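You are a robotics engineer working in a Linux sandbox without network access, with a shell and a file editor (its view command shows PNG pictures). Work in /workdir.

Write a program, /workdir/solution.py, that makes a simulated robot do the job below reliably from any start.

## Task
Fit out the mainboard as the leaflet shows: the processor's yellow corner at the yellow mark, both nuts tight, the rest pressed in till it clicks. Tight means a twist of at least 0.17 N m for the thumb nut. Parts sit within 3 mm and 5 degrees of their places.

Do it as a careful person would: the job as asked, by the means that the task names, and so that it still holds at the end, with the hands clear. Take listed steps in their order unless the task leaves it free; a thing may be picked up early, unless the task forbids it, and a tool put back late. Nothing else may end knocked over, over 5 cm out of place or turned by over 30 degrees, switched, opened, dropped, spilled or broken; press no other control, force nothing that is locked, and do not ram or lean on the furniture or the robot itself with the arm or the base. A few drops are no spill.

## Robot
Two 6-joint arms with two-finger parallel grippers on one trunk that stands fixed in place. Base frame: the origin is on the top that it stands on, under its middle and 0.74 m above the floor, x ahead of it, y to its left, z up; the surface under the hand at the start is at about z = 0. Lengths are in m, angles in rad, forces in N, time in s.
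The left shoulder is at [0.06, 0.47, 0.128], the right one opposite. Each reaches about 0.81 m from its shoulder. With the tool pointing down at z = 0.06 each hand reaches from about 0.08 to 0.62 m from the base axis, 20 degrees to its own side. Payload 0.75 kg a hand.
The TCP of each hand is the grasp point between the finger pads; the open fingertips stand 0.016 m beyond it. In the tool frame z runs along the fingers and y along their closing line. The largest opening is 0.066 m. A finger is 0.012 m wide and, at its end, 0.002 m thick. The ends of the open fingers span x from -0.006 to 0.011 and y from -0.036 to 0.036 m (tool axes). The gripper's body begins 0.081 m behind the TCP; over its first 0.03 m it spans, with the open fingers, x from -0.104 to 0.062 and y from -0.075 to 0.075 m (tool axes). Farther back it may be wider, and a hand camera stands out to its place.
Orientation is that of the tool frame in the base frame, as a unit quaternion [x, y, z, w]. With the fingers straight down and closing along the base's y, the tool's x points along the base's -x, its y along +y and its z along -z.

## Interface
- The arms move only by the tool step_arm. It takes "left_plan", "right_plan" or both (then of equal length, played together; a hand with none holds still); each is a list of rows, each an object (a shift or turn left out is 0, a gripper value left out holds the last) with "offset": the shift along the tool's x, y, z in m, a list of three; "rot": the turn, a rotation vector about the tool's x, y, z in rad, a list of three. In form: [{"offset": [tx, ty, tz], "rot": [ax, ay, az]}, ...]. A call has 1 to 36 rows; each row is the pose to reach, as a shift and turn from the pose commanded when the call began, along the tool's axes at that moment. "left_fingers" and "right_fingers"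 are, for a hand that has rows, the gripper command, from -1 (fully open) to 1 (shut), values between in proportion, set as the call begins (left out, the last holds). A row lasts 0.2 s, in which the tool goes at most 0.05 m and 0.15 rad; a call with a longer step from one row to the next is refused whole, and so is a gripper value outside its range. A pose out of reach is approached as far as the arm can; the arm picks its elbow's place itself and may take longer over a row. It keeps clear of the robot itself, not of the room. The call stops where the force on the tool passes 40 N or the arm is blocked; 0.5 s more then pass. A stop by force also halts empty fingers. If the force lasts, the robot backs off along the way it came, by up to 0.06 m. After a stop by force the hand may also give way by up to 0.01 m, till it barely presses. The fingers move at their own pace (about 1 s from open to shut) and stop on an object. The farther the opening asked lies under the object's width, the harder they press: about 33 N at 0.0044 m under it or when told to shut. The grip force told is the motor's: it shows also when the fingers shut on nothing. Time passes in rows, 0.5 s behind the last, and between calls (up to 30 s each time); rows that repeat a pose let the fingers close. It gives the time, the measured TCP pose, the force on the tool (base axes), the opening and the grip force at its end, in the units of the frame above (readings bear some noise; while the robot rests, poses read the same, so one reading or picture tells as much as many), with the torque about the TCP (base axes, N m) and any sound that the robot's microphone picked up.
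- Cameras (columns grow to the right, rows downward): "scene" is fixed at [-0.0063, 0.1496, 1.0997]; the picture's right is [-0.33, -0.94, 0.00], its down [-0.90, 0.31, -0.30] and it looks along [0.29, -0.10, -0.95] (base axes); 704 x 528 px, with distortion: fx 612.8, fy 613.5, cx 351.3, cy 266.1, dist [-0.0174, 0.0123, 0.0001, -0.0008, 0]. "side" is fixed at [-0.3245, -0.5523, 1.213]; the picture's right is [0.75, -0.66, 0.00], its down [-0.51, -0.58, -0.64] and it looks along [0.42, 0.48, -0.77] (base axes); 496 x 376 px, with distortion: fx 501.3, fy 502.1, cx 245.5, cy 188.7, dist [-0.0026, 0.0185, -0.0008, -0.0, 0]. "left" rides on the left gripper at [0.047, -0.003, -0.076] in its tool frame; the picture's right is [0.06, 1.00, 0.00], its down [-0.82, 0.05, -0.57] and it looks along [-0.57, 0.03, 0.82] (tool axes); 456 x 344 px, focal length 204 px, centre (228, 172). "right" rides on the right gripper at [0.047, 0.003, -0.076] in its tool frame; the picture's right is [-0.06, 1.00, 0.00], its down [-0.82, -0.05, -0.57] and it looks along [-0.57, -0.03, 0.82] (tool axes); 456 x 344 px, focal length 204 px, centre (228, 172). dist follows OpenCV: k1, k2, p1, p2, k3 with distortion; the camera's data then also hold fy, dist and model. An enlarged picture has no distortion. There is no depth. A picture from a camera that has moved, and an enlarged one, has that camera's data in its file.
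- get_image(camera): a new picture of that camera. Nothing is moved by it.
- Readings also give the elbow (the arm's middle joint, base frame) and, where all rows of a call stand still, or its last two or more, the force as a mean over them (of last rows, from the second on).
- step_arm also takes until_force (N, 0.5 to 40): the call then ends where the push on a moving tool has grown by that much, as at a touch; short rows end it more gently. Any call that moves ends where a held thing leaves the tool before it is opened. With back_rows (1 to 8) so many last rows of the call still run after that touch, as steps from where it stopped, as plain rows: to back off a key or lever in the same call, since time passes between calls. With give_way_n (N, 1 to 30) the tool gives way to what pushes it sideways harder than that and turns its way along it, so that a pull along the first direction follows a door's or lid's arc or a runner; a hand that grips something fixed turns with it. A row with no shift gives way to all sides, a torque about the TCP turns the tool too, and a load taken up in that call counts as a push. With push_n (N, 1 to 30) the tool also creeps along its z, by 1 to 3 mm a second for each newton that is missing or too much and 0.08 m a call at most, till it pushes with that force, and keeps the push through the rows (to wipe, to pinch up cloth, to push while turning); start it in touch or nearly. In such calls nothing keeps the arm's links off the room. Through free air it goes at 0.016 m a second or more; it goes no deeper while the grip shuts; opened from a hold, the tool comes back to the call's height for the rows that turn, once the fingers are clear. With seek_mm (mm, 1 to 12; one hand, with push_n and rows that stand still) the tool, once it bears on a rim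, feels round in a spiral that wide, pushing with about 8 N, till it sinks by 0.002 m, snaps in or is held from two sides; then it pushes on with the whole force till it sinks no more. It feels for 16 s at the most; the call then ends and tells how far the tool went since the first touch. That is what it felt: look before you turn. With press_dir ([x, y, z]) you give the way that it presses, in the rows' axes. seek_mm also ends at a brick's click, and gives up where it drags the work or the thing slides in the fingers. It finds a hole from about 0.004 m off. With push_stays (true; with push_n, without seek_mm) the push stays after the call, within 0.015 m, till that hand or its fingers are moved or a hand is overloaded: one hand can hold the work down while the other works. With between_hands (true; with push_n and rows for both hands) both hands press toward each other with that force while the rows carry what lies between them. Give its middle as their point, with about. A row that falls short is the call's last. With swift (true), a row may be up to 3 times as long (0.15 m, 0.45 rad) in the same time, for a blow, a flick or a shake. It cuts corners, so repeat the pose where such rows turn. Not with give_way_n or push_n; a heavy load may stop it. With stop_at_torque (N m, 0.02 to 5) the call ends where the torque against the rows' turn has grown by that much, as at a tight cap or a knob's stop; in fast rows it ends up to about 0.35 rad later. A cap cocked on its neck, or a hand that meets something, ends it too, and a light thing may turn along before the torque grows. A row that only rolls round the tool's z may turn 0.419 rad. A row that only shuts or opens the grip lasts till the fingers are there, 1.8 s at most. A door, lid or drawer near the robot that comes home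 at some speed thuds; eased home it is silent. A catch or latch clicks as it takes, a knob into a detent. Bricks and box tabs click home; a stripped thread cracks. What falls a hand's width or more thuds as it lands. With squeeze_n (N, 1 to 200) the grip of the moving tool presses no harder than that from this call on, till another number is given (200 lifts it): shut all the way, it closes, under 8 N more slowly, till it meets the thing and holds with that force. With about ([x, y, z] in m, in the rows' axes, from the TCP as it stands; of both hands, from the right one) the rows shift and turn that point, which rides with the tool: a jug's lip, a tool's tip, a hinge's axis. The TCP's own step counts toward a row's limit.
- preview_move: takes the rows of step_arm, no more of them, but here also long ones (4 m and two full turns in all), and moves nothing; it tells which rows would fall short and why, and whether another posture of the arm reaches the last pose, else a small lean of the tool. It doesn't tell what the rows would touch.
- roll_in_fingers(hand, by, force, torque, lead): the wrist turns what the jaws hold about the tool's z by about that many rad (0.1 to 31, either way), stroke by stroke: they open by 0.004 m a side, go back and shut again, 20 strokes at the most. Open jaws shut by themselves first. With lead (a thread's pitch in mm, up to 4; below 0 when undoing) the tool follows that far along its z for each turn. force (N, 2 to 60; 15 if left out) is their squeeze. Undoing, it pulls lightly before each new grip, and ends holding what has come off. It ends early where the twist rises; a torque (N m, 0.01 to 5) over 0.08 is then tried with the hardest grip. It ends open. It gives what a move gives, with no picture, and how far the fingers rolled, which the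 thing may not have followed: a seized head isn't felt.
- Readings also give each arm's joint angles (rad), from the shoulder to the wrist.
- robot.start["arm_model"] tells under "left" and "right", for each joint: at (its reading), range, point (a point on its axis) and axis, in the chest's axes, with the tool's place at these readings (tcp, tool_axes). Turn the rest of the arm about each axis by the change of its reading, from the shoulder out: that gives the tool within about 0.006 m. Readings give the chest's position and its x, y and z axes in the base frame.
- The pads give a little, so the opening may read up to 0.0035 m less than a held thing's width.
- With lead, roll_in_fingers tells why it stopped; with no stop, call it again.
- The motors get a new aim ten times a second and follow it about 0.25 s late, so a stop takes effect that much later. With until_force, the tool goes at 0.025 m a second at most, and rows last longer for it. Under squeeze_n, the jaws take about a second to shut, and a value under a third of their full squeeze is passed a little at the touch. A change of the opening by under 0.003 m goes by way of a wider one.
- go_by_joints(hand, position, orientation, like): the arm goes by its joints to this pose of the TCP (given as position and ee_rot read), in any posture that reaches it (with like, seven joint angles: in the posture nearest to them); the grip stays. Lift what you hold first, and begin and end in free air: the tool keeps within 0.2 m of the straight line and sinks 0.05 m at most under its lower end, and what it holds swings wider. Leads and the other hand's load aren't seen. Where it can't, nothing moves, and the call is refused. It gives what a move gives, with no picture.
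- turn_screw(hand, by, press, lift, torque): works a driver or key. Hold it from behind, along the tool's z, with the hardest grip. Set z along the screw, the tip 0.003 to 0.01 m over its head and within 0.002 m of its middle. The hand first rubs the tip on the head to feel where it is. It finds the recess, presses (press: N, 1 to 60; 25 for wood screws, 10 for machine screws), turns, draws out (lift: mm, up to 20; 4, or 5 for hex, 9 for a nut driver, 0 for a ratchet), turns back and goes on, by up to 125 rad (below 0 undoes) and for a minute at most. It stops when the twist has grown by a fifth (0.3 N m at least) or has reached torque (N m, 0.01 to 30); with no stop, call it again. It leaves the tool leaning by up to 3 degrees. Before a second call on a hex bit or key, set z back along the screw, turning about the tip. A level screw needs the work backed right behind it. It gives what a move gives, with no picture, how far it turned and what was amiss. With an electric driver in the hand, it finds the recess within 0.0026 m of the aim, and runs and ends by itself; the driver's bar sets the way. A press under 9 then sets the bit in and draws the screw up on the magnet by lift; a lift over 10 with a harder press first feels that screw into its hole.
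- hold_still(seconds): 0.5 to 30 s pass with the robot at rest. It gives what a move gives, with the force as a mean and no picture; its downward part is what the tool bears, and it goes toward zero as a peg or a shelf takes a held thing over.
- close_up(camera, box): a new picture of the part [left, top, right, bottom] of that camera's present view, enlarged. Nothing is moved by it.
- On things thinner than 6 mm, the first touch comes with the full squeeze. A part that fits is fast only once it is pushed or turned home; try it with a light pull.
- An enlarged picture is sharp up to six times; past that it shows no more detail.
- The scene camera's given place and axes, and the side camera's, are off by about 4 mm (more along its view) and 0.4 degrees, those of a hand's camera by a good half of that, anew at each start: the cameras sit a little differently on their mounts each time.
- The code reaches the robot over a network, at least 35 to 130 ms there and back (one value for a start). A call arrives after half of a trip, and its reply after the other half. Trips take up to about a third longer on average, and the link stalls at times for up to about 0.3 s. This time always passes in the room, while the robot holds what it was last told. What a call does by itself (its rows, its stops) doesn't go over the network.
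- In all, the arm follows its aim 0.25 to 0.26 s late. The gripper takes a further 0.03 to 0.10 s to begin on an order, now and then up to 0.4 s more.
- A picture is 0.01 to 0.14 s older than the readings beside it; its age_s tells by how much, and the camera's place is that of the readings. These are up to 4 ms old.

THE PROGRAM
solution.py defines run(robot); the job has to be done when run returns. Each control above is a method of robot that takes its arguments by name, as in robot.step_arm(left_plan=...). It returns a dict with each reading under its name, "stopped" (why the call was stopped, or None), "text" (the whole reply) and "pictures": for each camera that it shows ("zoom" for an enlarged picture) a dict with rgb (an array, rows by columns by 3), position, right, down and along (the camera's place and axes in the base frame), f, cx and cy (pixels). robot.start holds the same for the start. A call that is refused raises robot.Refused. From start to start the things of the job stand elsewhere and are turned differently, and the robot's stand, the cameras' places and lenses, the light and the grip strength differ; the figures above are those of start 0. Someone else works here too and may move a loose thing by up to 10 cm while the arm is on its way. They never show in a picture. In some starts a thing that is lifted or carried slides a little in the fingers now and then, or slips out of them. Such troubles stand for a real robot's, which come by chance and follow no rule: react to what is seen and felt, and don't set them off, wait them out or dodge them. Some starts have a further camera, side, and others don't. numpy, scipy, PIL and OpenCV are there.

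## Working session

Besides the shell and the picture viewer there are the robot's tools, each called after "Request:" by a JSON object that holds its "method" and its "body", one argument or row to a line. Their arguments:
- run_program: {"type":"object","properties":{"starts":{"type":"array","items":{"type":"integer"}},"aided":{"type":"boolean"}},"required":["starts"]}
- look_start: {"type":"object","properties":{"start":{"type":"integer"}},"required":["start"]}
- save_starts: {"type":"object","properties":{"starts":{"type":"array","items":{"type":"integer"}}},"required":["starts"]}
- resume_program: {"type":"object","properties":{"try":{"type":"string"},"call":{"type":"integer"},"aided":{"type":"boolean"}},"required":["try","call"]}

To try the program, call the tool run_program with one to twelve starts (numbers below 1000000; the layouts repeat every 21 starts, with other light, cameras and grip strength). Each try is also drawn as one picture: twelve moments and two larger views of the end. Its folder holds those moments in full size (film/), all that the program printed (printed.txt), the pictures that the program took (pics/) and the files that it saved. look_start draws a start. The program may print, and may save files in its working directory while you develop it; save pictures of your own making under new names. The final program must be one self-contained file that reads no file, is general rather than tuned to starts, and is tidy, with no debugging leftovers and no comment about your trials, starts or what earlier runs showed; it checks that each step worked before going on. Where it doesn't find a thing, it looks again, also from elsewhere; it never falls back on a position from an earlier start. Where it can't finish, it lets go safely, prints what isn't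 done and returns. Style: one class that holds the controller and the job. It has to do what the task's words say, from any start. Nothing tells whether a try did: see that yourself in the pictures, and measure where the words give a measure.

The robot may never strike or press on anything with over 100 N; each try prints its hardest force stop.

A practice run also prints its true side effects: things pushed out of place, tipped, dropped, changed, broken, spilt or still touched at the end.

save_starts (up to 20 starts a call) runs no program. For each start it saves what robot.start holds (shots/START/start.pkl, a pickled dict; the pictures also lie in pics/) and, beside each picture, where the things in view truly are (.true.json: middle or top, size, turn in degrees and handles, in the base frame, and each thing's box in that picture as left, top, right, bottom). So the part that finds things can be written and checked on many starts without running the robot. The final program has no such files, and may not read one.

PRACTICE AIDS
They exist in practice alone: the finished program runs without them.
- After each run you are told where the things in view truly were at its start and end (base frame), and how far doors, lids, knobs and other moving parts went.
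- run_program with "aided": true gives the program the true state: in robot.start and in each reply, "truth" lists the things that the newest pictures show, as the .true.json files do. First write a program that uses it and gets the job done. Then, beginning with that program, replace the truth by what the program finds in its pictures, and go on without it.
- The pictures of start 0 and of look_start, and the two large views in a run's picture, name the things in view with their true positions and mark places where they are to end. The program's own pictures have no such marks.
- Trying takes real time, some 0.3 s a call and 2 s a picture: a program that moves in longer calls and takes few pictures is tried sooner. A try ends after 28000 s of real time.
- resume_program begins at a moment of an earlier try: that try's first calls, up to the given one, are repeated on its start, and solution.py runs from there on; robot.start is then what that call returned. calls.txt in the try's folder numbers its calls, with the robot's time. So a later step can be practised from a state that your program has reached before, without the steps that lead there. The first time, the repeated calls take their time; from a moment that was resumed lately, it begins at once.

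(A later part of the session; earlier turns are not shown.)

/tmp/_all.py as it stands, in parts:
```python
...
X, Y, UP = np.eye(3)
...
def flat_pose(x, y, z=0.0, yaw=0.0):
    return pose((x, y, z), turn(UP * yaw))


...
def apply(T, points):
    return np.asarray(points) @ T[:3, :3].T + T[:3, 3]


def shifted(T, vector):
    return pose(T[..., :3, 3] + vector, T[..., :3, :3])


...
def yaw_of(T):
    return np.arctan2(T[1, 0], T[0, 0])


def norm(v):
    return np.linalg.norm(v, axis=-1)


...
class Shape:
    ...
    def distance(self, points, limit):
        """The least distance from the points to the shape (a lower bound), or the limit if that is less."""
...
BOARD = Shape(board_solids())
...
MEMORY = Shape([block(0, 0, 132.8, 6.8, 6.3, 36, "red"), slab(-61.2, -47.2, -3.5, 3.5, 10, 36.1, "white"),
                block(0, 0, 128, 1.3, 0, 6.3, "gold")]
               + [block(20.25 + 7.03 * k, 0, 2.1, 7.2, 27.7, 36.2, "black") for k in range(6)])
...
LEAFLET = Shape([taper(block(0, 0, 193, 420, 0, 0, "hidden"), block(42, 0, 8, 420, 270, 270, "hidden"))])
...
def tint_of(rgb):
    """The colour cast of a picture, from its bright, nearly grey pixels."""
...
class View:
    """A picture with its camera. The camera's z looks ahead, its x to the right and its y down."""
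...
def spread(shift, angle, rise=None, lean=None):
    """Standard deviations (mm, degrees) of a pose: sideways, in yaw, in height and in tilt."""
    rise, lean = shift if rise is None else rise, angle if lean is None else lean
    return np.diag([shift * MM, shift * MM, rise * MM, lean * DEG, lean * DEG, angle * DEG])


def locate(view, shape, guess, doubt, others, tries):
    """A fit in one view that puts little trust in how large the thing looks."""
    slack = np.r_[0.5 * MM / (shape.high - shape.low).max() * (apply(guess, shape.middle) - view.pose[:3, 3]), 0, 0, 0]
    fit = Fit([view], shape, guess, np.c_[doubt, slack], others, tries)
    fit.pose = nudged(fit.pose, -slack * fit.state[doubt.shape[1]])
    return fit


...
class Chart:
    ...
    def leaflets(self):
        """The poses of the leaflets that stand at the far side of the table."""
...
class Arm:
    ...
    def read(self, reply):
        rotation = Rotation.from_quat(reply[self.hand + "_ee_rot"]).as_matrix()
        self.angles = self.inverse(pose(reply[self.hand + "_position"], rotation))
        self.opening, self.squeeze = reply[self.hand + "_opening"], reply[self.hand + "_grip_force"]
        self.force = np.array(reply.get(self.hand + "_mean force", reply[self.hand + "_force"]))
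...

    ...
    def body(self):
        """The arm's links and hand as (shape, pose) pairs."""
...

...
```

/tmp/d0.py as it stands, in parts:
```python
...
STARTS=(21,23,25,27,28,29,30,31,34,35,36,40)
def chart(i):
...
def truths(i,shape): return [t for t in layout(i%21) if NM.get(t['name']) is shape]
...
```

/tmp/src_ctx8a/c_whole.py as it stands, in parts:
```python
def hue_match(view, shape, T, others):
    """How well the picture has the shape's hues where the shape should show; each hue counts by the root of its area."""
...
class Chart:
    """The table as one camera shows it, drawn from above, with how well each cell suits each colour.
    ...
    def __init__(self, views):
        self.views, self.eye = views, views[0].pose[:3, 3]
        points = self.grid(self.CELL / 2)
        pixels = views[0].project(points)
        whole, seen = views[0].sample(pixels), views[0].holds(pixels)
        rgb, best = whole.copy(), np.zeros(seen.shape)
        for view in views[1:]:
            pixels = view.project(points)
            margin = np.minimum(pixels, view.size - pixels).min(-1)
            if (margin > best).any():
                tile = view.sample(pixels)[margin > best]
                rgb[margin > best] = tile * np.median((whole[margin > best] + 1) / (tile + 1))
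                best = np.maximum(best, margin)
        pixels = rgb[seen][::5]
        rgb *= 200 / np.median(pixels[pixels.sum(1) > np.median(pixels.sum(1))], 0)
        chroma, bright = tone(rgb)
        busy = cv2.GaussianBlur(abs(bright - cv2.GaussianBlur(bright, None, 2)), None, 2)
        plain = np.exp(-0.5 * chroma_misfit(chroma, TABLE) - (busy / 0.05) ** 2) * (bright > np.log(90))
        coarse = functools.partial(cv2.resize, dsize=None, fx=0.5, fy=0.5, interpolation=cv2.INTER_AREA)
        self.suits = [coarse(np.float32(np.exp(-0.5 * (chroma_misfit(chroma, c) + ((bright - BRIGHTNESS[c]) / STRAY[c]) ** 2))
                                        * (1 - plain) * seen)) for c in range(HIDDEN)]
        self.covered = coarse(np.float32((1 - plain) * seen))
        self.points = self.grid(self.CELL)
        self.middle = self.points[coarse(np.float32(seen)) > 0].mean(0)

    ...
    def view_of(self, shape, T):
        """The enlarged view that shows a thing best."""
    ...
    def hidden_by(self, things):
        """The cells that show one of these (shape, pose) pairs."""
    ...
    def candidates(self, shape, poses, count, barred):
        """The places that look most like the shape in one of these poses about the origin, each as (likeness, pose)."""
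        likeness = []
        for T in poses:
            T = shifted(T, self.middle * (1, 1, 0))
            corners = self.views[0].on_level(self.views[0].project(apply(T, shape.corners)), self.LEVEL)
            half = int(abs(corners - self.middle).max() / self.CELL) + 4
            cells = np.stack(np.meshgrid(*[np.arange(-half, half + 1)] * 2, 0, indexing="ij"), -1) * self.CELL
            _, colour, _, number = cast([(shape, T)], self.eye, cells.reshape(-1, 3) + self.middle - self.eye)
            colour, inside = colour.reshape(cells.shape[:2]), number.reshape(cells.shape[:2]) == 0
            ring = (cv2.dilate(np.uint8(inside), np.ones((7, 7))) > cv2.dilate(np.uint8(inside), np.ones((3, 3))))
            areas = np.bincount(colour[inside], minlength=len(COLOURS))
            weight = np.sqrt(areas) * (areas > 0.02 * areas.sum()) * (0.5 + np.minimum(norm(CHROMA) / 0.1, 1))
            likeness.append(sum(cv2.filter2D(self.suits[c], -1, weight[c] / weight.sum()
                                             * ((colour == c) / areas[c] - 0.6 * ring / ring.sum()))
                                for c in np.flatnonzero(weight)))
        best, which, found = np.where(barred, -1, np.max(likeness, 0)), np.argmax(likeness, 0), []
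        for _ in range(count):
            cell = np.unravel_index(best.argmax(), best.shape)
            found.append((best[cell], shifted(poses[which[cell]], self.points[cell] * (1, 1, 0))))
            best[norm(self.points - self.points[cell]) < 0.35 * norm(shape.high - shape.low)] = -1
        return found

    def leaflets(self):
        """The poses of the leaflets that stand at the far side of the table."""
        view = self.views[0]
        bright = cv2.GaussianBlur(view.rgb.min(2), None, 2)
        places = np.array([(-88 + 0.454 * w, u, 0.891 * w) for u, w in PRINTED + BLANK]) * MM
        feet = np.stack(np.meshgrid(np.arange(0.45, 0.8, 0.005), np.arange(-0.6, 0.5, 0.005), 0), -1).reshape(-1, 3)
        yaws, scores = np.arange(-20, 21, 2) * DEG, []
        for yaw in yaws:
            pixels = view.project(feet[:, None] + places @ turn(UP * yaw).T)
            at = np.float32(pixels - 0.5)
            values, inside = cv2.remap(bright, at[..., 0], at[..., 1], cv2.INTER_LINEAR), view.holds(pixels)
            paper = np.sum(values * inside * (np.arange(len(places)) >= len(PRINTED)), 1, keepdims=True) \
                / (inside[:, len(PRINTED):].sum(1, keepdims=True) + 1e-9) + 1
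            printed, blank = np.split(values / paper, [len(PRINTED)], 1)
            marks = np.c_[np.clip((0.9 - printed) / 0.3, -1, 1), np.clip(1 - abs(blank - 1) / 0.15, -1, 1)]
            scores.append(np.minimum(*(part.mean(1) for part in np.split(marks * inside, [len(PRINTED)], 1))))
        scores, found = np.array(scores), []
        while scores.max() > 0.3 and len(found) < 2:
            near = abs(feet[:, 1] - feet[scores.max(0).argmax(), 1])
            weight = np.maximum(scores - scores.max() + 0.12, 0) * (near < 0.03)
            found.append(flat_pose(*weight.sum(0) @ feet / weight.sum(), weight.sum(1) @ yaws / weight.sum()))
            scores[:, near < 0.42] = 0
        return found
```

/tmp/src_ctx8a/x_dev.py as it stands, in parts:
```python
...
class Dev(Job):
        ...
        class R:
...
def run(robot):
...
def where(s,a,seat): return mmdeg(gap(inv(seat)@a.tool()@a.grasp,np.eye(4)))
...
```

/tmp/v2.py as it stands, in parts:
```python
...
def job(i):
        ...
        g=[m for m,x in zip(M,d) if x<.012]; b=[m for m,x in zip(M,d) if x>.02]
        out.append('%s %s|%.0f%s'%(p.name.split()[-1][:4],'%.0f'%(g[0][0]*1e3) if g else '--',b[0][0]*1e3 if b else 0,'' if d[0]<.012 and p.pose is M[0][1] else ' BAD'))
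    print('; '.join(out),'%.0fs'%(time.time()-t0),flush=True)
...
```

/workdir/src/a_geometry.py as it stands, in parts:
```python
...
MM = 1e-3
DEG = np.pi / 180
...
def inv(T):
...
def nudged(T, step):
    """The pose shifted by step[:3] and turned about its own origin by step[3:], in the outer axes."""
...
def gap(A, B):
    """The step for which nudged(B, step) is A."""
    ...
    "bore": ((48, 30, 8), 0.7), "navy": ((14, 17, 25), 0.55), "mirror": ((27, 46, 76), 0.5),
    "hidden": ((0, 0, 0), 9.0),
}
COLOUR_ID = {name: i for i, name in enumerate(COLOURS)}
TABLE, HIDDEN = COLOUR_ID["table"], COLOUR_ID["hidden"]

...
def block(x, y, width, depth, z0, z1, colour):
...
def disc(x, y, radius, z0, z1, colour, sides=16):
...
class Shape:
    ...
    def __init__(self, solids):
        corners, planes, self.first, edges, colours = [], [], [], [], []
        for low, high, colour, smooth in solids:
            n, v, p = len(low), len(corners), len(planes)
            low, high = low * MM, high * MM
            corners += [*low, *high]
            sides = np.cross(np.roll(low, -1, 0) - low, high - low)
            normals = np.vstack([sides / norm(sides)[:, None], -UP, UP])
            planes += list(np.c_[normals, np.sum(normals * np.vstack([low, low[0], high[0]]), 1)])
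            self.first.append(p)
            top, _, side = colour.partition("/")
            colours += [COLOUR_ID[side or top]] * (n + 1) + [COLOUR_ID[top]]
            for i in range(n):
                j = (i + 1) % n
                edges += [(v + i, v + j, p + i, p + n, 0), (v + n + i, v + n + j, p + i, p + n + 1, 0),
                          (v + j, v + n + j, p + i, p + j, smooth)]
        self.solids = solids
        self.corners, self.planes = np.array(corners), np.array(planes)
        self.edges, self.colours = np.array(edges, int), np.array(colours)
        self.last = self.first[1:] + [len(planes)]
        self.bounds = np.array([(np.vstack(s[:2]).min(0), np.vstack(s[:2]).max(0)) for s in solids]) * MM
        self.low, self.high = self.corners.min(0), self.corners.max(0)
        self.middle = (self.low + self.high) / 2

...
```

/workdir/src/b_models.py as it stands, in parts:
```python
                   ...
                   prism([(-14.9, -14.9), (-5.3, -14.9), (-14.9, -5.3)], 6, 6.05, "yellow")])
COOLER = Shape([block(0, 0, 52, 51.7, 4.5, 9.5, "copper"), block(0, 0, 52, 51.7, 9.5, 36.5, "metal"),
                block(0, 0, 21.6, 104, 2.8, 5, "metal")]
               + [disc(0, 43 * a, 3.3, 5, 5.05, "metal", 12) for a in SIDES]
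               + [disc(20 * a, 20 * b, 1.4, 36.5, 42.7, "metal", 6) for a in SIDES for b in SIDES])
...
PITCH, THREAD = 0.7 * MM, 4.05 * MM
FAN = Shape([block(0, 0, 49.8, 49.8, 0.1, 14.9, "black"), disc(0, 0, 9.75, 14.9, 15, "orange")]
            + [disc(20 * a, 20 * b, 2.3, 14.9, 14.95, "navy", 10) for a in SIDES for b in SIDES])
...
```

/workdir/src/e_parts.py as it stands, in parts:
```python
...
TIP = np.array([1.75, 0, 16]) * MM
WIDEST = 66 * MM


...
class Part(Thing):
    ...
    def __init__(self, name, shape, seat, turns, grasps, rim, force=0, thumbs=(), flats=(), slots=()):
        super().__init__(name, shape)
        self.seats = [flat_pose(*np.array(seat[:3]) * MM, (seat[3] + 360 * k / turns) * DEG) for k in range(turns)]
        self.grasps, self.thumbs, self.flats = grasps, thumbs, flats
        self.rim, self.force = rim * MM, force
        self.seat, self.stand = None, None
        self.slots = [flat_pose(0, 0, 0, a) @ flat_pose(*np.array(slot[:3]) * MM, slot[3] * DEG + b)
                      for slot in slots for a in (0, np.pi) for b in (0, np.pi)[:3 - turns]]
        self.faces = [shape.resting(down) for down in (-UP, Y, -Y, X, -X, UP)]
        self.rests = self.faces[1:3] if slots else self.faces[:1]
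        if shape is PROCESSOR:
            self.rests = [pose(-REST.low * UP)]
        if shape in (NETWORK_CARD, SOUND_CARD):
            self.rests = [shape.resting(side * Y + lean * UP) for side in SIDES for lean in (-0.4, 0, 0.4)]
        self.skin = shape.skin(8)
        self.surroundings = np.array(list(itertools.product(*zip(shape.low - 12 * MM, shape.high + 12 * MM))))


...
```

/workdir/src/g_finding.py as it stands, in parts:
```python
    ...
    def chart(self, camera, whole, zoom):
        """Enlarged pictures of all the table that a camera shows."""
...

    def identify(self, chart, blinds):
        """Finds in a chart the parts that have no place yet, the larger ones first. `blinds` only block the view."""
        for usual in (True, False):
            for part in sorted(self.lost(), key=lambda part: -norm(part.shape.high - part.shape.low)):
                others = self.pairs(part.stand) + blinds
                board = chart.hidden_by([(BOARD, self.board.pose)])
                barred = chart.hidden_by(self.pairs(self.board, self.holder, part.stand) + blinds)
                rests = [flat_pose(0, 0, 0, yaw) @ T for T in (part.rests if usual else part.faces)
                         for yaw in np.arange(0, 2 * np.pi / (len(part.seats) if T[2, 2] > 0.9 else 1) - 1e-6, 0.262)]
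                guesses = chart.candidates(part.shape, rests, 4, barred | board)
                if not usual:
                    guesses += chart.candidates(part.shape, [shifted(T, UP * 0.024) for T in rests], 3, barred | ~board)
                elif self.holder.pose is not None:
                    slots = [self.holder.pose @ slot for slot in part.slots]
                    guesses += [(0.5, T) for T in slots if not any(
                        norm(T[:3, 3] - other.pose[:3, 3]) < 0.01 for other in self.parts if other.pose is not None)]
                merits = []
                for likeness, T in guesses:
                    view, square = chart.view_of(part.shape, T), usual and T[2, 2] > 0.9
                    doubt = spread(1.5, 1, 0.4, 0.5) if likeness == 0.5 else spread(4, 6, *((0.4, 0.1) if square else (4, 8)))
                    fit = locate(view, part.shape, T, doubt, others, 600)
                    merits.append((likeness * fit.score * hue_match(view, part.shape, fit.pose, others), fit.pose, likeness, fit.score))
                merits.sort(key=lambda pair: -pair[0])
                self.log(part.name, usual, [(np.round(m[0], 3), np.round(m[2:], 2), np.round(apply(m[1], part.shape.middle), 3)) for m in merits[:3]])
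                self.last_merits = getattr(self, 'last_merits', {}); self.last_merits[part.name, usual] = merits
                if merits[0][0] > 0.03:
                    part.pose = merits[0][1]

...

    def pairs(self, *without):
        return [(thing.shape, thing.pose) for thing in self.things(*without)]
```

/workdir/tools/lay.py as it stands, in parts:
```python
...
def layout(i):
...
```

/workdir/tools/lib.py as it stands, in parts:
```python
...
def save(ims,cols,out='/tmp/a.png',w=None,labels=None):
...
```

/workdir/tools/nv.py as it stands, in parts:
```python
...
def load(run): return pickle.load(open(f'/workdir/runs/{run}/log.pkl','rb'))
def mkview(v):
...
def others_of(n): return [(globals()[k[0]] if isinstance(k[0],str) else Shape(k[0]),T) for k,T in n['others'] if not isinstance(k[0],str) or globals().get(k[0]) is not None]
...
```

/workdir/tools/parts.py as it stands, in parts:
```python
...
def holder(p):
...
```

View /tmp/a.png

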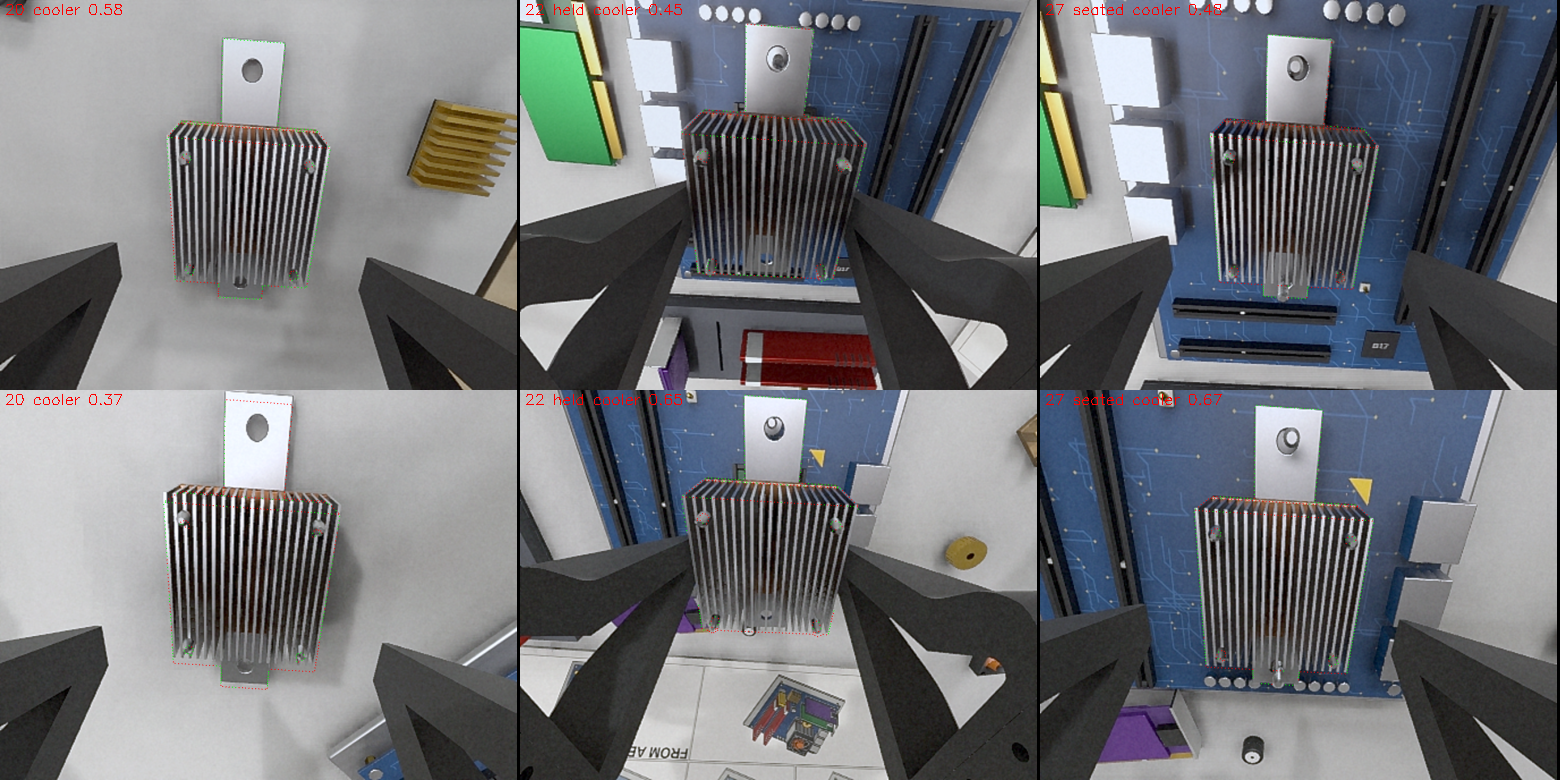

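```bash
cd /workdir; cat > /tmp/ed.py <<'E'
def sub(f,a,b,n=1):
    f='/workdir/src/'+f if f[0]!='/' else f
    s=open(f).read(); assert s.count(a)>=1,(f,a); open(f,'w').write(s.replace(a,b) if n==0 else s.replace(a,b,n))
E
python3 - <<'E'
exec(open('/tmp/ed.py').read())
sub('a_geometry.py','''    "hidden": ((0, 0, 0), 9.0),''','''    "hole": ((90, 90, 90), 0.7), "fins": ((110, 110, 110), 0.7), "hidden": ((0, 0, 0), 9.0),''')
sub('a_geometry.py','''TABLE, HIDDEN = COLOUR_ID["table"], COLOUR_ID["hidden"]''','''TABLE, FINS, HIDDEN = (COLOUR_ID[name] for name in ("table", "fins", "hidden"))''')
sub('b_models.py','''block(0, 0, 52, 51.7, 9.5, 36.5, "metal"),''','''block(0, 0, 52, 51.7, 9.5, 36.5, "fins"),''')
sub('b_models.py','''disc(0, 43 * a, 3.3, 5, 5.05, "metal", 12)''','''disc(0, 43 * a, 3.7, 5, 5.05, "hole", 12)''')
sub('c_whole.py','''        self.covered =''','''        self.suits[FINS] *= coarse(np.minimum(busy / 0.15, 1))
        self.covered =''')
sub('c_whole.py','''(areas > 0.02 * areas.sum())''','''(areas > 0.02 * areas.sum()) * (np.arange(len(areas)) != COLOUR_ID["copper"])''')
E
cat > /tmp/v4.py <<'E'
exec(open('/workdir/tools/nv.py').read().split("if __name__")[0])
rs=np.random.RandomState(0)
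for run in('035_start12','035_start7','035_start1','035_start4'):
    for i,n in enumerate(load(run)['notes']):
        if n['what'].endswith('cooler'):
            v=mkview(n['views'][-1]); o=others_of(n); R=[]
            for k in range(3):
                f=locate(v,COOLER,nudged(n['pose'],spread(2,2,0,0)@rs.randn(6)),spread(5,5,.4,.1),o,1000); R.append(np.r_[f.score*10,gap(inv(n['pose'])@f.pose,np.eye(4))[[0,1,5]]/[MM,MM,DEG]])
            print(run[4:],i,n['what'][:4],'%.2f'%n['score'],*[np.round(r,1) for r in R])
E
export OMP_NUM_THREADS=1; python3 /tmp/v4.py
```

```text
start12 20 cool 0.58 [ 5.7 -0.  -0.1 -0. ] [ 5.6  0.  -0.1  0. ] [ 5.7 -0.  -0.1  0. ]
start12 21 cool 0.51 [ 5.7 -0.2 -0.2  0.1] [ 5.6 -0.1 -0.1  0. ] [ 5.6 -0.1 -0.1  0.1]
start12 22 held 0.45 [ 4.6 -0.  -0.   0. ] [ 4.7 -0.  -0.   0. ] [ 4.7 -0.   0.  -0. ]
start12 24 held 0.44 [ 4.7 -0.  -0.   0. ] [ 4.6 -0.  -0.   0.1] [ 4.6 -0.  -0.   0.1]
start12 27 seat 0.48 [ 4.8 -0.  -0.  -0. ] [ 4.8 -0.  -0.1 -0. ] [ 4.9  0.  -0.1 -0. ]
start7 20 cool 0.37 [5.1 0.  2.5 0. ] [5.  0.  2.5 0. ] [5.  0.  2.5 0. ]
start7 21 cool 0.46 [ 5. -0. -0.  0.] [ 5. -0.  0. -0.] [ 5.  -0.   0.1 -0. ]
start7 22 held 0.65 [6.7 0.  0.1 0. ] [6.7 0.  0.1 0. ] [6.7 0.  0.  0. ]
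start7 24 held 0.62 [6.5 0.  0.  0.1] [6.5 0.  0.  0.1] [6.5 0.  0.  0. ]
start7 27 seat 0.67 [ 6.8 -0.  -0.   0. ] [ 6.8 -0.   0.   0. ] [ 6.8 -0.  -0.   0. ]
start1 28 cool 0.50 [ 5.6  0.   0.  -0. ] [ 5.8 -0.   0.  -0. ] [ 5.5  0.   0.  -0. ]
start1 29 cool 0.48 [5.3 0.  0.  0. ] [5.3 0.1 0.1 0. ] [ 5.2  0.1 -0.  -0.1]
start1 30 held 0.56 [ 5.8  0.  -0.1 -0. ] [ 5.8  0.  -0.1 -0. ] [ 5.8  0.  -0.1 -0. ]
start1 32 held 0.58 [ 6.   0.  -0.1 -0. ] [ 6.   0.  -0.1 -0. ] [ 6.   0.  -0.1 -0. ]
start1 35 seat 0.68 [ 6.9  0.  -0.   0. ] [ 6.9  0.  -0.   0. ] [ 6.9  0.  -0.   0. ]
```

```bash
cd /workdir; python3 - <<'E'
exec(open('/tmp/ed.py').read())
sub('c_whole.py','''weight = np.sqrt(areas) * (areas > 0.02 * areas.sum()) * (np.arange(len(areas)) != COLOUR_ID["copper"]) * (0.5''','''weight = areas ** 1.5 / (areas + 0.05 * areas.sum()) * (0.5''')
sub('c_whole.py','''for c in np.flatnonzero(weight)))''','''for c in np.flatnonzero(weight > 0.03 * weight.sum())))''')
s=open('src/g_finding.py').read(); a=s.index('    def identify'); b=s.index('    def pairs')
s=s[:a]+'''    def matches(self, chart, part, blinds, upset):
        """Places in a chart that look like the part, as it is laid out or else upset, each as (merit, pose)."""
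        board = chart.hidden_by([(BOARD, self.board.pose)])
        unsure = [other for other in self.parts if other.merit < SURE]
        barred = chart.hidden_by(self.pairs(self.board, self.holder, part.stand, *unsure) + blinds + part.decoys)
        rests = [flat_pose(0, 0, 0, yaw) @ T for T in (part.faces if upset else part.rests)
                 for yaw in np.arange(0, 2 * np.pi / (len(part.seats) if T[2, 2] > 0.9 else 1), 0.262)]
        guesses = chart.candidates(part.shape, rests, 4, barred | board)
        if upset:
            guesses += chart.candidates(part.shape, [shifted(T, UP * 0.024) for T in rests], 3, barred | ~board)
        guesses = [(likeness, T, spread(4, 6, 4, 8) if upset or T[2, 2] < 0.9 else spread(4, 6, 0.4, 0.1))
                   for likeness, T in guesses]
        if self.holder.pose is not None and not upset:
            guesses += [(0.8, self.holder.pose @ slot, spread(1.5, 1, 0.4, 0.5)) for slot in part.slots]
        others, found = self.pairs(part.stand, *unsure) + blinds, []
        for likeness, T, doubt in guesses:
            view = chart.view_of(part.shape, T)
            fit = locate(view, part.shape, T, doubt, others, 600)
            found.append((likeness * fit.score * hue_match(view, part.shape, fit.pose, others), fit.pose, likeness, fit.score))
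        self.last_merits = getattr(self, 'last_merits', {}); self.last_merits.setdefault((part.name, not upset), sorted(found, key=lambda m: -m[0]))
        return [m[:2] for m in found]

    def identify(self, chart, blinds, upset=False):
        """Gives the parts that are not yet surely found the best places in a chart. `blinds` only block the view."""
        found = [(*match, part) for part in self.lost() for match in self.matches(chart, part, blinds, upset)]
        for merit, T, part in sorted(found, key=lambda match: -match[0]):
            rivals = [other for other in self.parts if other is not part and other.pose is not None
                      and other.shape.distance(apply(inv(other.pose) @ T, part.shape.middle[None]), 6 * MM) < 6 * MM]
            if merit > max([0.04, part.merit] + [other.merit for other in rivals]):
                for other in rivals:
                    other.pose, other.merit = None, 0
                part.pose, part.merit = T, merit

    def lost(self):
        return [part for part in self.parts if part.merit < SURE]

'''+s[b:]
open('src/g_finding.py','w').write(s)
sub('e_parts.py','''self.seat, self.stand = None, None''','''self.seat, self.stand, self.merit, self.decoys = None, None, 0, []''')
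sub('e_parts.py','''WIDEST = 66 * MM''','''WIDEST = 66 * MM
SURE = 0.13''')
sub('/tmp/v2.py','''out.append('%s %s|%.0f%s'%(p.name.split()[-1][:4],'%.0f'%(g[0][0]*1e3) if g else '--',b[0][0]*1e3 if b else 0,'' if d[0]<.012 and p.pose is M[0][1] else ' BAD'))''','''e=p.pose is not None and min((norm(apply(corr@p.pose,p.shape.middle)[:2]-t['centre'][:2])+.2*(abs(np.sin(len(p.seats)/2*(yaw_of(corr@p.pose)-t['yaw']*DEG-np.pi/2*(p.shape is MEMORY))))>.2 and len(p.seats)<5)) for t in truths(i,p.shape))
        out.append('%s %s|%.0f%s'%(p.name.split()[-1][:4],'%.0f'%(g[0][0]*1e3) if g else '--',b[0][0]*1e3 if b else 0,'' if e and e<.012 else ' BAD%.0f'%(e*1e3)))''')
E
export OMP_NUM_THREADS=1; (python3 /tmp/v2.py 21 23 25 27 28 29 > /tmp/o1 2>&1 &  python3 /tmp/v2.py 30 31 34 35 36 40 > /tmp/o2 2>&1; wait); cat /tmp/o1 /tmp/o2
```

```text
21; board 72/68|19; holder 50/37|30; proc 312|14; cool 253|25; nut 837|171; nut 837|171; beep 490|72; fan 164|11; modu 240|8; modu 240|8; card 317|53; card 652|135; sink 358|128; stic 529|89 23s
23; board 68/64|19; holder 57/42|34; proc 374|22; cool 308|48; nut 849|0; nut 849|0; beep 400|50; fan 172|16; modu 368|3; modu 368|3; card 539|80; card 464|66; sink 264|119 BAD203; stic 682|85 22s
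25; board 75/59|21; holder 43/38|27; proc 364|8; cool 306|30; nut 836|164; nut 836|164; beep 565|83; fan 256|14; modu 356|5; modu 356|5; card 576|45; card 711|124; sink 288|123 BAD202; stic 709|67 24s
27; board 53/52|19; holder 29/25|27; proc 316|42; cool --|13 BAD0; nut --|8 BAD0; nut --|8 BAD0; beep 525|143; fan 325|0; modu --|11 BAD14; modu --|11 BAD0; card 432|212; card --|14 BAD0; sink --|14 BAD0; stic --|17 BAD0 23s
28; board 79/69|20; holder 60/39|35; proc 350|39; cool 277|22; nut 837|15; nut 837|15; beep 575|109; fan 267|158; modu 409|6; modu 409|6; card 763|115; card 645|125; sink 310|94 BAD200; stic 686|76 20s
29; board 73/67|21; holder 50/31|31; proc --|29 BAD0; cool 232|26; nut 709|125; nut 709|125; beep 587|91; fan 146|18; modu 458|1; modu 458|1; card 452|89; card 370|77; sink 302|65; stic 671|60 21s
30; board 73/61|21; holder 48/29|29; proc 202|18; cool 359|34; nut 817|34; nut 817|34; beep 522|86; fan 259|193; modu 258|5; modu 258|5; card 232|63; card 100|38; sink 448|85; stic 633|88 24s
31; board 65/72|18; holder 49/36|31; proc 240|4; cool 168|31; nut 788|162; nut 788|162; beep 547|109; fan 206|12; modu 251|2; modu 251|2; card --|10 BAD0; card 276|59; sink 432|135; stic 445|198 23s
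34; board 66/64|22; holder 49/36|30; proc 412|30; cool 256|32; nut 847|17; nut 847|17; beep 454|61; fan 245|17; modu 445|1; modu 445|1; card 646|101; card 670|130; sink --|86 BAD0; stic 728|80 22s
35; board 76/66|19; holder 50/38|32; proc 307|27; cool 268|47; nut 829|46; nut 829|46; beep 462|128; fan 254|244; modu 335|7; modu 335|7; card 589|109; card 496|85; sink 326|99; stic 686|143 22s
36; board 73/69|21; holder 50/29|28; proc 418|91; cool 247|26; nut 836|12; nut 836|12; beep 608|77; fan 279|34; modu 444|2; modu 444|2; card 684|98; card 549|75; sink 222|78 BAD201; stic 670|162 21s
40; board 64/70|22; holder 61/31|35; proc 451|21; cool 166|30; nut 839|22; nut 839|22; beep 534|72; fan 228|12; modu 433|4; modu 433|4; card 521|72; card 243|60; sink --|92 BAD376; stic 606|56 23s
```

```bash
cd /workdir; python3 /tmp/v3.py "heat sink" 23 28 34 40; cp /tmp/a.png /tmp/b.png;  python3 /tmp/v3.py processor 29 30 31 34;  cp /tmp/a.png /tmp/c.png; python3 /tmp/v3.py "network card" 31 30 40 21; cp /tmp/a.png /tmp/d.png; python3 /tmp/v3.py "fan" 21 29 30 35;  python3 -c "
import cv2,numpy as np
cv2.imwrite('/tmp/a.png',np.vstack([cv2.imread(f'/tmp/{c}.png') for c in 'bcda']))"
```

```text
(no output)
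```

View /tmp/a.png

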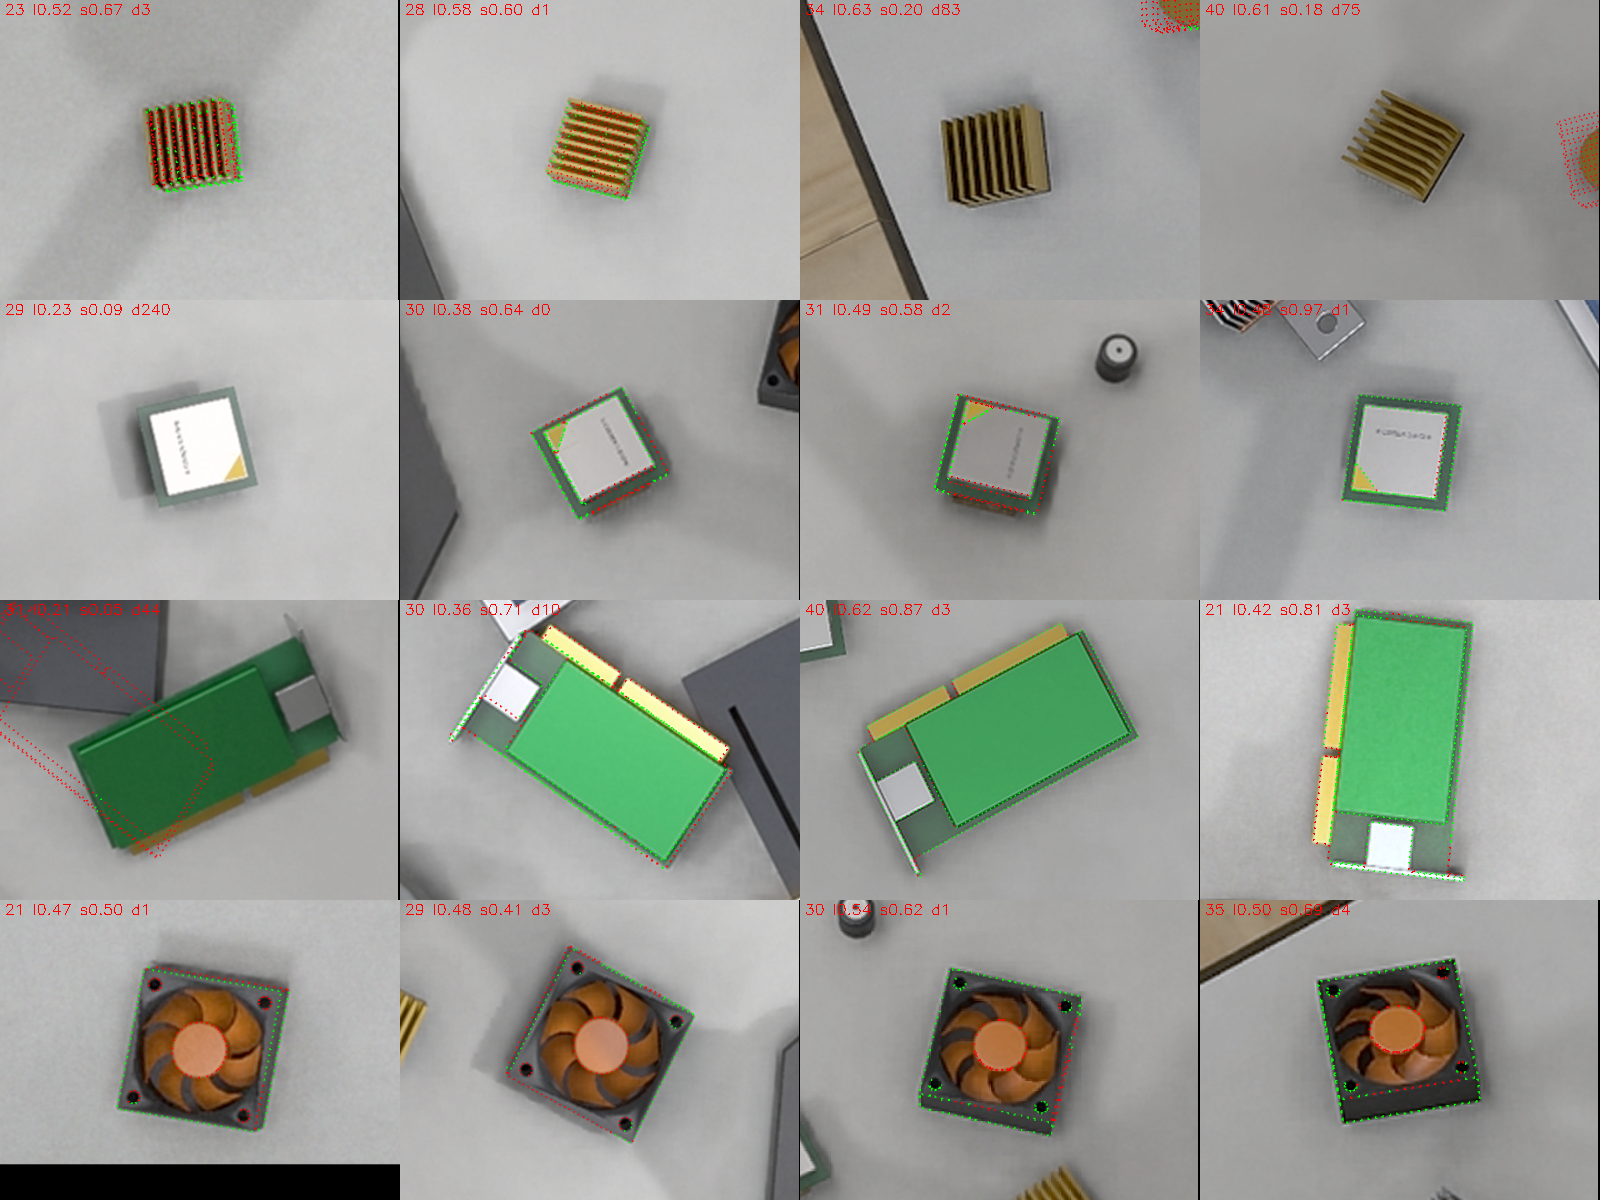

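```bash
cd /workdir; cat > /tmp/w.py <<'E'
exec(open('/tmp/v2.py').read().split("if __name__")[0])
ims=[]
for i in (31,27,34):
    s,C,D=job(i); L=C.leaflets(); print([np.round([*T[:2,3],yaw_of(T)],2) for T in L])
    m=C.hidden_by([(LEAFLET,T) for T in L]+s.left.body()+s.right.body()+s.pairs())
    ims+=[np.uint8(255*np.dstack([m*.6,C.suits[COLOUR_ID['green']],C.covered*.7]))[::-1,::-1],np.uint8(255*np.dstack([C.suits[COLOUR_ID['gold']],C.suits[COLOUR_ID['moss']],C.suits[FINS]]))[::-1,::-1]]
save(ims[::2]+ims[1::2],3,w=450)
E
python3 /tmp/w.py
```

```text
[array([ 0.63,  0.18, -0.03]), array([ 0.5 , -0.24, -0.26])]
[]
[array([0.63, 0.11, 0.01]), array([ 0.63, -0.44,  0.  ])]
```

View /tmp/a.png

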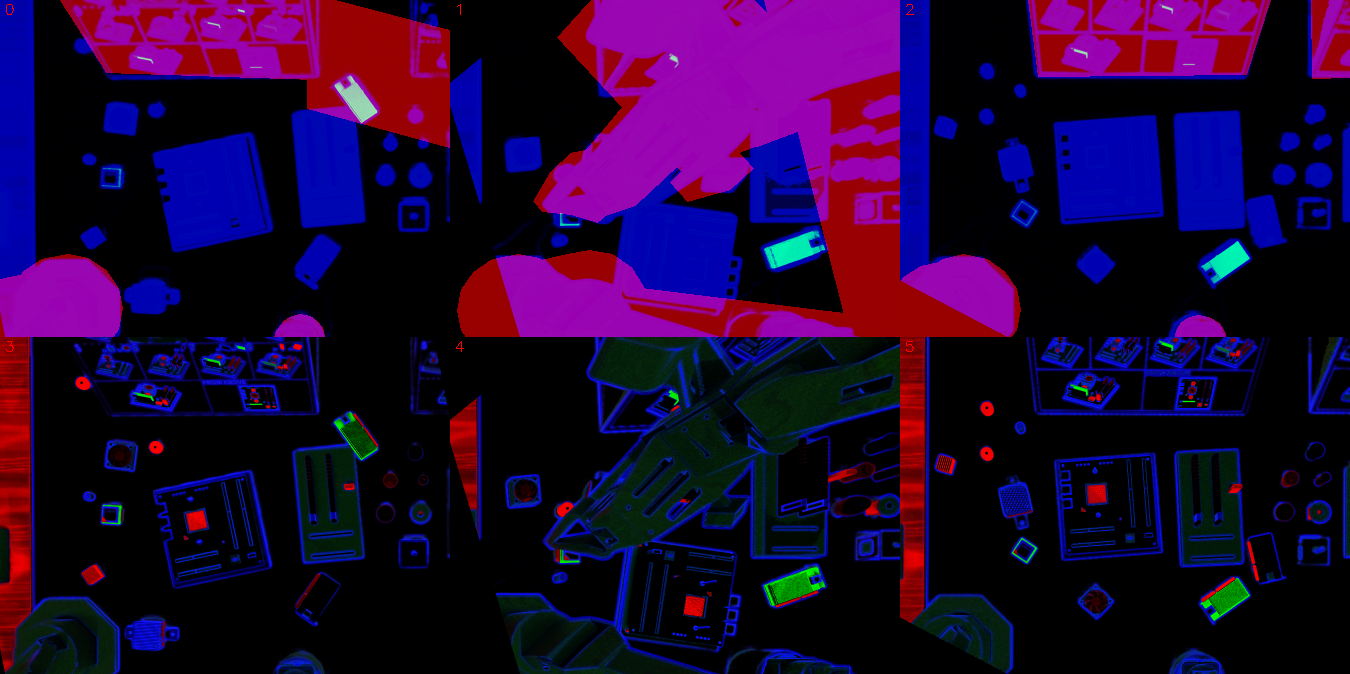

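```bash
cd /workdir; python3 - <<'E'
exec(open('/tmp/ed.py').read())
sub('c_whole.py','''        self.middle =''','''        strips = cv2.morphologyEx(np.uint8(self.covered > 0.5), cv2.MORPH_OPEN, np.ones((101, 1)))
        self.beyond = (cv2.dilate(strips, np.ones((21, 7))) > 0) & (self.points[..., 1] > 0.5)
        self.middle =''')
sub('c_whole.py','np.where(barred, -1','np.where(barred | self.beyond, -1')
sub('c_whole.py','''            near = abs''','''            print('leaf', scores.max().round(2), end=' ')
            near = abs''')
sub('b_models.py','''disc(0, 0, 9.75, 14.9, 15, "orange")]''','''disc(0, 0, 22, 14.9, 14.92, "blades", 24),
             disc(0, 0, 9.75, 14.9, 15, "orange")]''')
sub('a_geometry.py','''    "hole":''','''    "blades": ((100, 52, 22), 0.7), "hole":''')
E
cat > /tmp/w.py <<'E'
exec(open('/tmp/v2.py').read().split("if __name__")[0])
for i in STARTS:
    s,C,D=job(i); L=C.leaflets(); print(i,*[np.round([*T[:2,3],yaw_of(T)],2) for T in L])
for i in range(20):
    st=pickle.load(open(f'/workdir/shots/{i}/start.pkl','rb')); p=st['pictures']['scene']; C=Chart([View(p,tint_of(p['rgb']))]); L=C.leaflets(); print(i,*[np.round([*T[:2,3],yaw_of(T)],2) for T in L],[t['centre'][:2] for t in layout(i) if t['name']=='leaflet'])
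E
python3 /tmp/w.py; sed -i 's/endswith(.cooler.)/endswith(sys.argv[1])/; s/locate(v,COOLER/locate(v,shape_of(n["what"])/' /tmp/v4.py; python3 /tmp/v4.py fan
```

```text
leaf 0.83 leaf 0.66 21 [ 0.57  0.24 -0.05] [ 0.57 -0.44  0.06]
leaf 0.84 leaf 0.71 23 [ 0.63  0.18 -0.01] [ 0.64 -0.44  0.03]
leaf 0.82 leaf 0.71 25 [0.63 0.08 0.01] [ 0.63 -0.45  0.03]
27
leaf 0.9 28 [ 0.62  0.12 -0.06]
leaf 0.91 29 [0.63 0.16 0.03]
leaf 0.77 leaf 0.47 30 [ 0.57  0.2  -0.07] [ 0.57 -0.39 -0.01]
leaf 0.9 leaf 0.32 31 [ 0.63  0.18 -0.03] [ 0.5  -0.24 -0.26]
leaf 0.85 leaf 0.55 34 [0.63 0.11 0.01] [ 0.63 -0.44  0.  ]
leaf 0.9 leaf 0.49 35 [ 0.63  0.18 -0.05] [ 0.63 -0.44 -0.03]
leaf 0.73 leaf 0.45 36 [0.61 0.19 0.04] [ 0.61 -0.26  0.17]
leaf 0.74 leaf 0.48 40 [ 0.63  0.17 -0.01] [ 0.62 -0.45  0.  ]
leaf 0.52 leaf 0.44 0 [ 0.59  0.24 -0.01] [ 0.59 -0.24 -0.02] [[0.579, -0.44]]
leaf 0.66 leaf 0.43 1 [0.63 0.17 0.05] [ 0.64 -0.42  0.1 ] [[0.629, -0.44]]
leaf 0.68 2 [ 0.65  0.18 -0.03] []
3 []
leaf 0.48 4 [0.62 0.1  0.03] []
leaf 0.66 5 [ 0.64  0.14 -0.03] []
leaf 0.76 6 [ 0.6   0.09 -0.04] []
leaf 0.6 leaf 0.34 7 [ 0.64  0.12 -0.05] [ 0.64 -0.46 -0.02] []
leaf 0.54 8 [0.63 0.16 0.14] []
9 []
leaf 0.53 leaf 0.34 10 [ 0.65  0.17 -0.11] [ 0.66 -0.27 -0.22] [[0.629, -0.44]]
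leaf 0.84 leaf 0.39 11 [ 0.65  0.17 -0.05] [ 0.65 -0.44  0.06] [[0.629, -0.44]]
leaf 0.51 leaf 0.34 12 [ 0.63  0.16 -0.08] [ 0.51 -0.55 -0.02] [[0.629, -0.44]]
leaf 0.74 13 [ 0.63  0.12 -0.03] []
leaf 0.8 leaf 0.41 14 [ 0.64  0.16 -0.03] [ 0.47 -0.56  0.25] [[0.629, -0.44]]
leaf 0.55 15 [0.46 0.28 0.24] []
leaf 0.81 leaf 0.48 16 [ 0.62  0.17 -0.09] [ 0.63 -0.25  0.03] [[0.629, -0.44]]
leaf 0.53 leaf 0.38 17 [ 0.64  0.23 -0.03] [ 0.45 -0.59 -0.21] [[0.629, -0.39]]
leaf 0.62 18 [ 0.63 -0.24 -0.02] []
leaf 0.77 19 [ 0.63  0.17 -0.02] []
start12 48 fan 0.63 [ 5.8 -0.   0.   0. ] [5.8 0.  0.  0. ] [5.8 0.  0.  0. ]
start12 49 fan 0.68 [ 6. -0. -0. -0.] [ 6. -0. -0. -0.] [ 6. -0. -0. -0.]
start12 50 held 0.56 [ 5.1 -0.  -0.   0. ] [ 5.1 -0.  -0.   0. ] [ 5.1 -0.  -0.   0. ]
start12 52 held 0.50 [ 5. -0.  0.  0.] [ 5. -0.  0.  0.] [ 5. -0.  0.  0.]
start12 55 seat 0.55 [ 5.5  0.   0.  -0. ] [ 5.5  0.   0.  -0. ] [ 5.5  0.  -0.  -0. ]
start1 64 fan 0.61 [ 5.6  0.  -0.   0. ] [ 5.6  0.  -0.   0. ] [ 5.6  0.  -0.   0. ]
start1 65 fan 0.68 [ 5.9  0.   0.  -0. ] [ 5.9  0.  -0.  -0. ] [ 5.9  0.  -0.  -0. ]
start1 66 held 0.66 [ 5.7  0.  -0.  -0. ] [ 5.7  0.  -0.  -0. ] [ 5.7  0.  -0.  -0. ]
start1 68 held 0.65 [ 5.7  0.  -0.   0. ] [ 5.7  0.  -0.   0. ] [ 5.7  0.  -0.   0. ]
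start1 71 seat 0.63 [ 5.7 -0.  -0.   0. ] [ 5.7 -0.  -0.   0. ] [ 5.7 -0.  -0.   0. ]
```

```bash
cd /workdir; grep -h "SEATED" runs/035_start*/log.txt runs/034_start*/log.txt | sed 's/^\[[^]]*\] SEATED//; s/  */ /g' | cut -c1-110 | sort | head -60; sed -n 1,400p runs/035_start12/log.txt | grep -E "reply" | cut -c1-200 | sed 's/^\[[^]]*\]//' | sort | uniq -c | sort -rn | head
```

```text
 beeper 0.76 [ 0.54 -0.03 -2.12 -0.11 1.08 0.02] [(29, 0, -59.0)]
 beeper 0.78 [ 0.24 0.35 -1.73 -1.01 0.55 -0.02] [(29, 0, -117.0)]
 boot stick 0.82 [-0.18 0.12 -0.91 0.4 -1.72 0.39] [(45, 0, 2.0)]
 cooler 0.48 [-1.13 1.25 0.12 -0.49 0.07 0.1 ] [(50, 0, -178.0)]
 cooler 0.67 [-1.04 -1.18 0.81 0.28 -0.06 0.02] [(50, 0, 90.0)]
 cooler 0.68 [ 1.05 1.06 1.36 -0.16 0.09 -0.04] [(50, 0, -90.0)]
 fan 0.55 [ 0.26 0.89 -0.53 -0.25 0.09 0.19] [(73, 0, -178.0)]
 fan 0.63 [ 0.08 -1.15 -0.43 0.14 0.14 0.17] [(73, 0, -90.0)]
 first memory module 0.57 [ 0.22 0.43 -0.43 0.18 -0.42 0.12] [(39, 0, -90.0)]
 first memory module 0.62 [ 0.55 -0.05 2.4 0.71 0.45 -0.07] [(42, 1, 2.0)]
 first memory module 0.64 [ 0.12 -0.01 -0.45 0.25 -0.06 0.11] [(39, 0, 2.0)]
 first memory module 0.66 [-0.4 0.87 3.92 2.14 -0.11 -0. ] [(43, 3, -90.0)]
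 heat sink 0.53 [-0.02 -0.17 0.4 -0. -0.1 -0.12] [(29, 0, -178.0)]
 heat sink 0.53 [-0.03 0.7 0.45 2.39 0.23 -0.08] [(29, 0, -90.0)]
 network card 0.49 [ 0.27 0.13 -0. 1.91 0. -0.08] [(49, 2, 2.0)]
 network card 0.57 [ 0.07 -0.14 -0.42 -0.88 0.3 0.09] [(49, 1, -77.0)]
 network card 0.60 [ 0.52 -0.21 2.56 0.18 -0.15 -0.13] [(54, 0, 2.0)]
 network card 0.77 [0.34 0.74 2.09 0.2 0.13 0.05] [(52, 1, -77.0)]
 processor 0.62 [ 0.29 0.23 -0.05 1.01 1.19 0.26] [(26, 0, -90.0)]
 processor 0.63 [ 0.45 0.06 -0.24 0.94 1.01 0.13] [(26, 0, -90.0)]
 processor 0.66 [ 0.29 -0.06 0.23 -0.11 -0.73 0.42] [(26, 0, 2.0)]
 second memory module 0.63 [ 0.19 0.37 -0.53 -0.01 -0.94 0.05] [(39, 1, -90.0)]
 second memory module 0.66 [ 0.29 0.07 -0.56 0.36 -0.14 0.06] [(39, 0, 2.0)]
 second memory module 0.68 [ 0.1 -0.02 2.92 0.6 0.1 -0.19] [(42, 1, 2.0)]
 second memory module 0.68 [-1. 0.72 3.86 0.98 0.43 -0.07] [(43, 1, -90.0)]
 sound card 0.43 [-0. 0.57 3.77 -0.01 -0.17 -0.02] [(53, 2, -90.0)]
 sound card 0.43 [-0.4 0.59 3.84 0.97 -0.12 0.06] [(53, 2, -90.0)]
 sound card 0.53 [-0.04 0.26 -0.22 2.18 0.24 -0.06] [(49, 2, 2.0)]
 sound card 0.63 [ 0.31 -0.14 -0.01 -2.7 -0.15 -0.01] [(49, 2, -90.0)]
 sound card 0.64 [ 0.08 -0.27 2.95 0.35 0.24 -0.35] [(52, 0, 2.0)]
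 sound card 0.64 [ 0.42 -0.67 2.22 -0.81 1.17 -0.02] [(53, 2, -90.0)]
 sound card 0.64 [ 0.52 -1. 2.23 -0.51 0.06 0.02] [(52, 1, -77.0)]
 sound card 0.64 [-0.34 0.06 0.44 -1.98 -0.04 -0.07] [(50, 2, -90.0)]
 sound card 0.65 [-0.17 -0.47 0.62 -2.21 0.03 -0.05] [(49, 2, -90.0)]
 sound card 0.67 [ 0.64 -0.31 0.73 0.75 -0.27 -0.02] [(49, 1, -90.0)]
 sound card 0.68 [-0.52 -0.21 1.67 -0.04 1.93 0.11] [(50, 2, -90.0)]
 sound card 0.73 [ 0.59 -0.32 0.18 -0.9 -0.01 -0.14] [(49, 1, -77.0)]
      7    reply step_arm None | heard: snap
      3    reply step_arm stopped in row 3 (left hand): the torque grew by the amount asked; the commanded pose is now the measured one | stopped in row 3 (left hand): the torque grew by the amount
      1    reply step_arm None | heard: pop
      1    reply hold_still None | heard: snap
```

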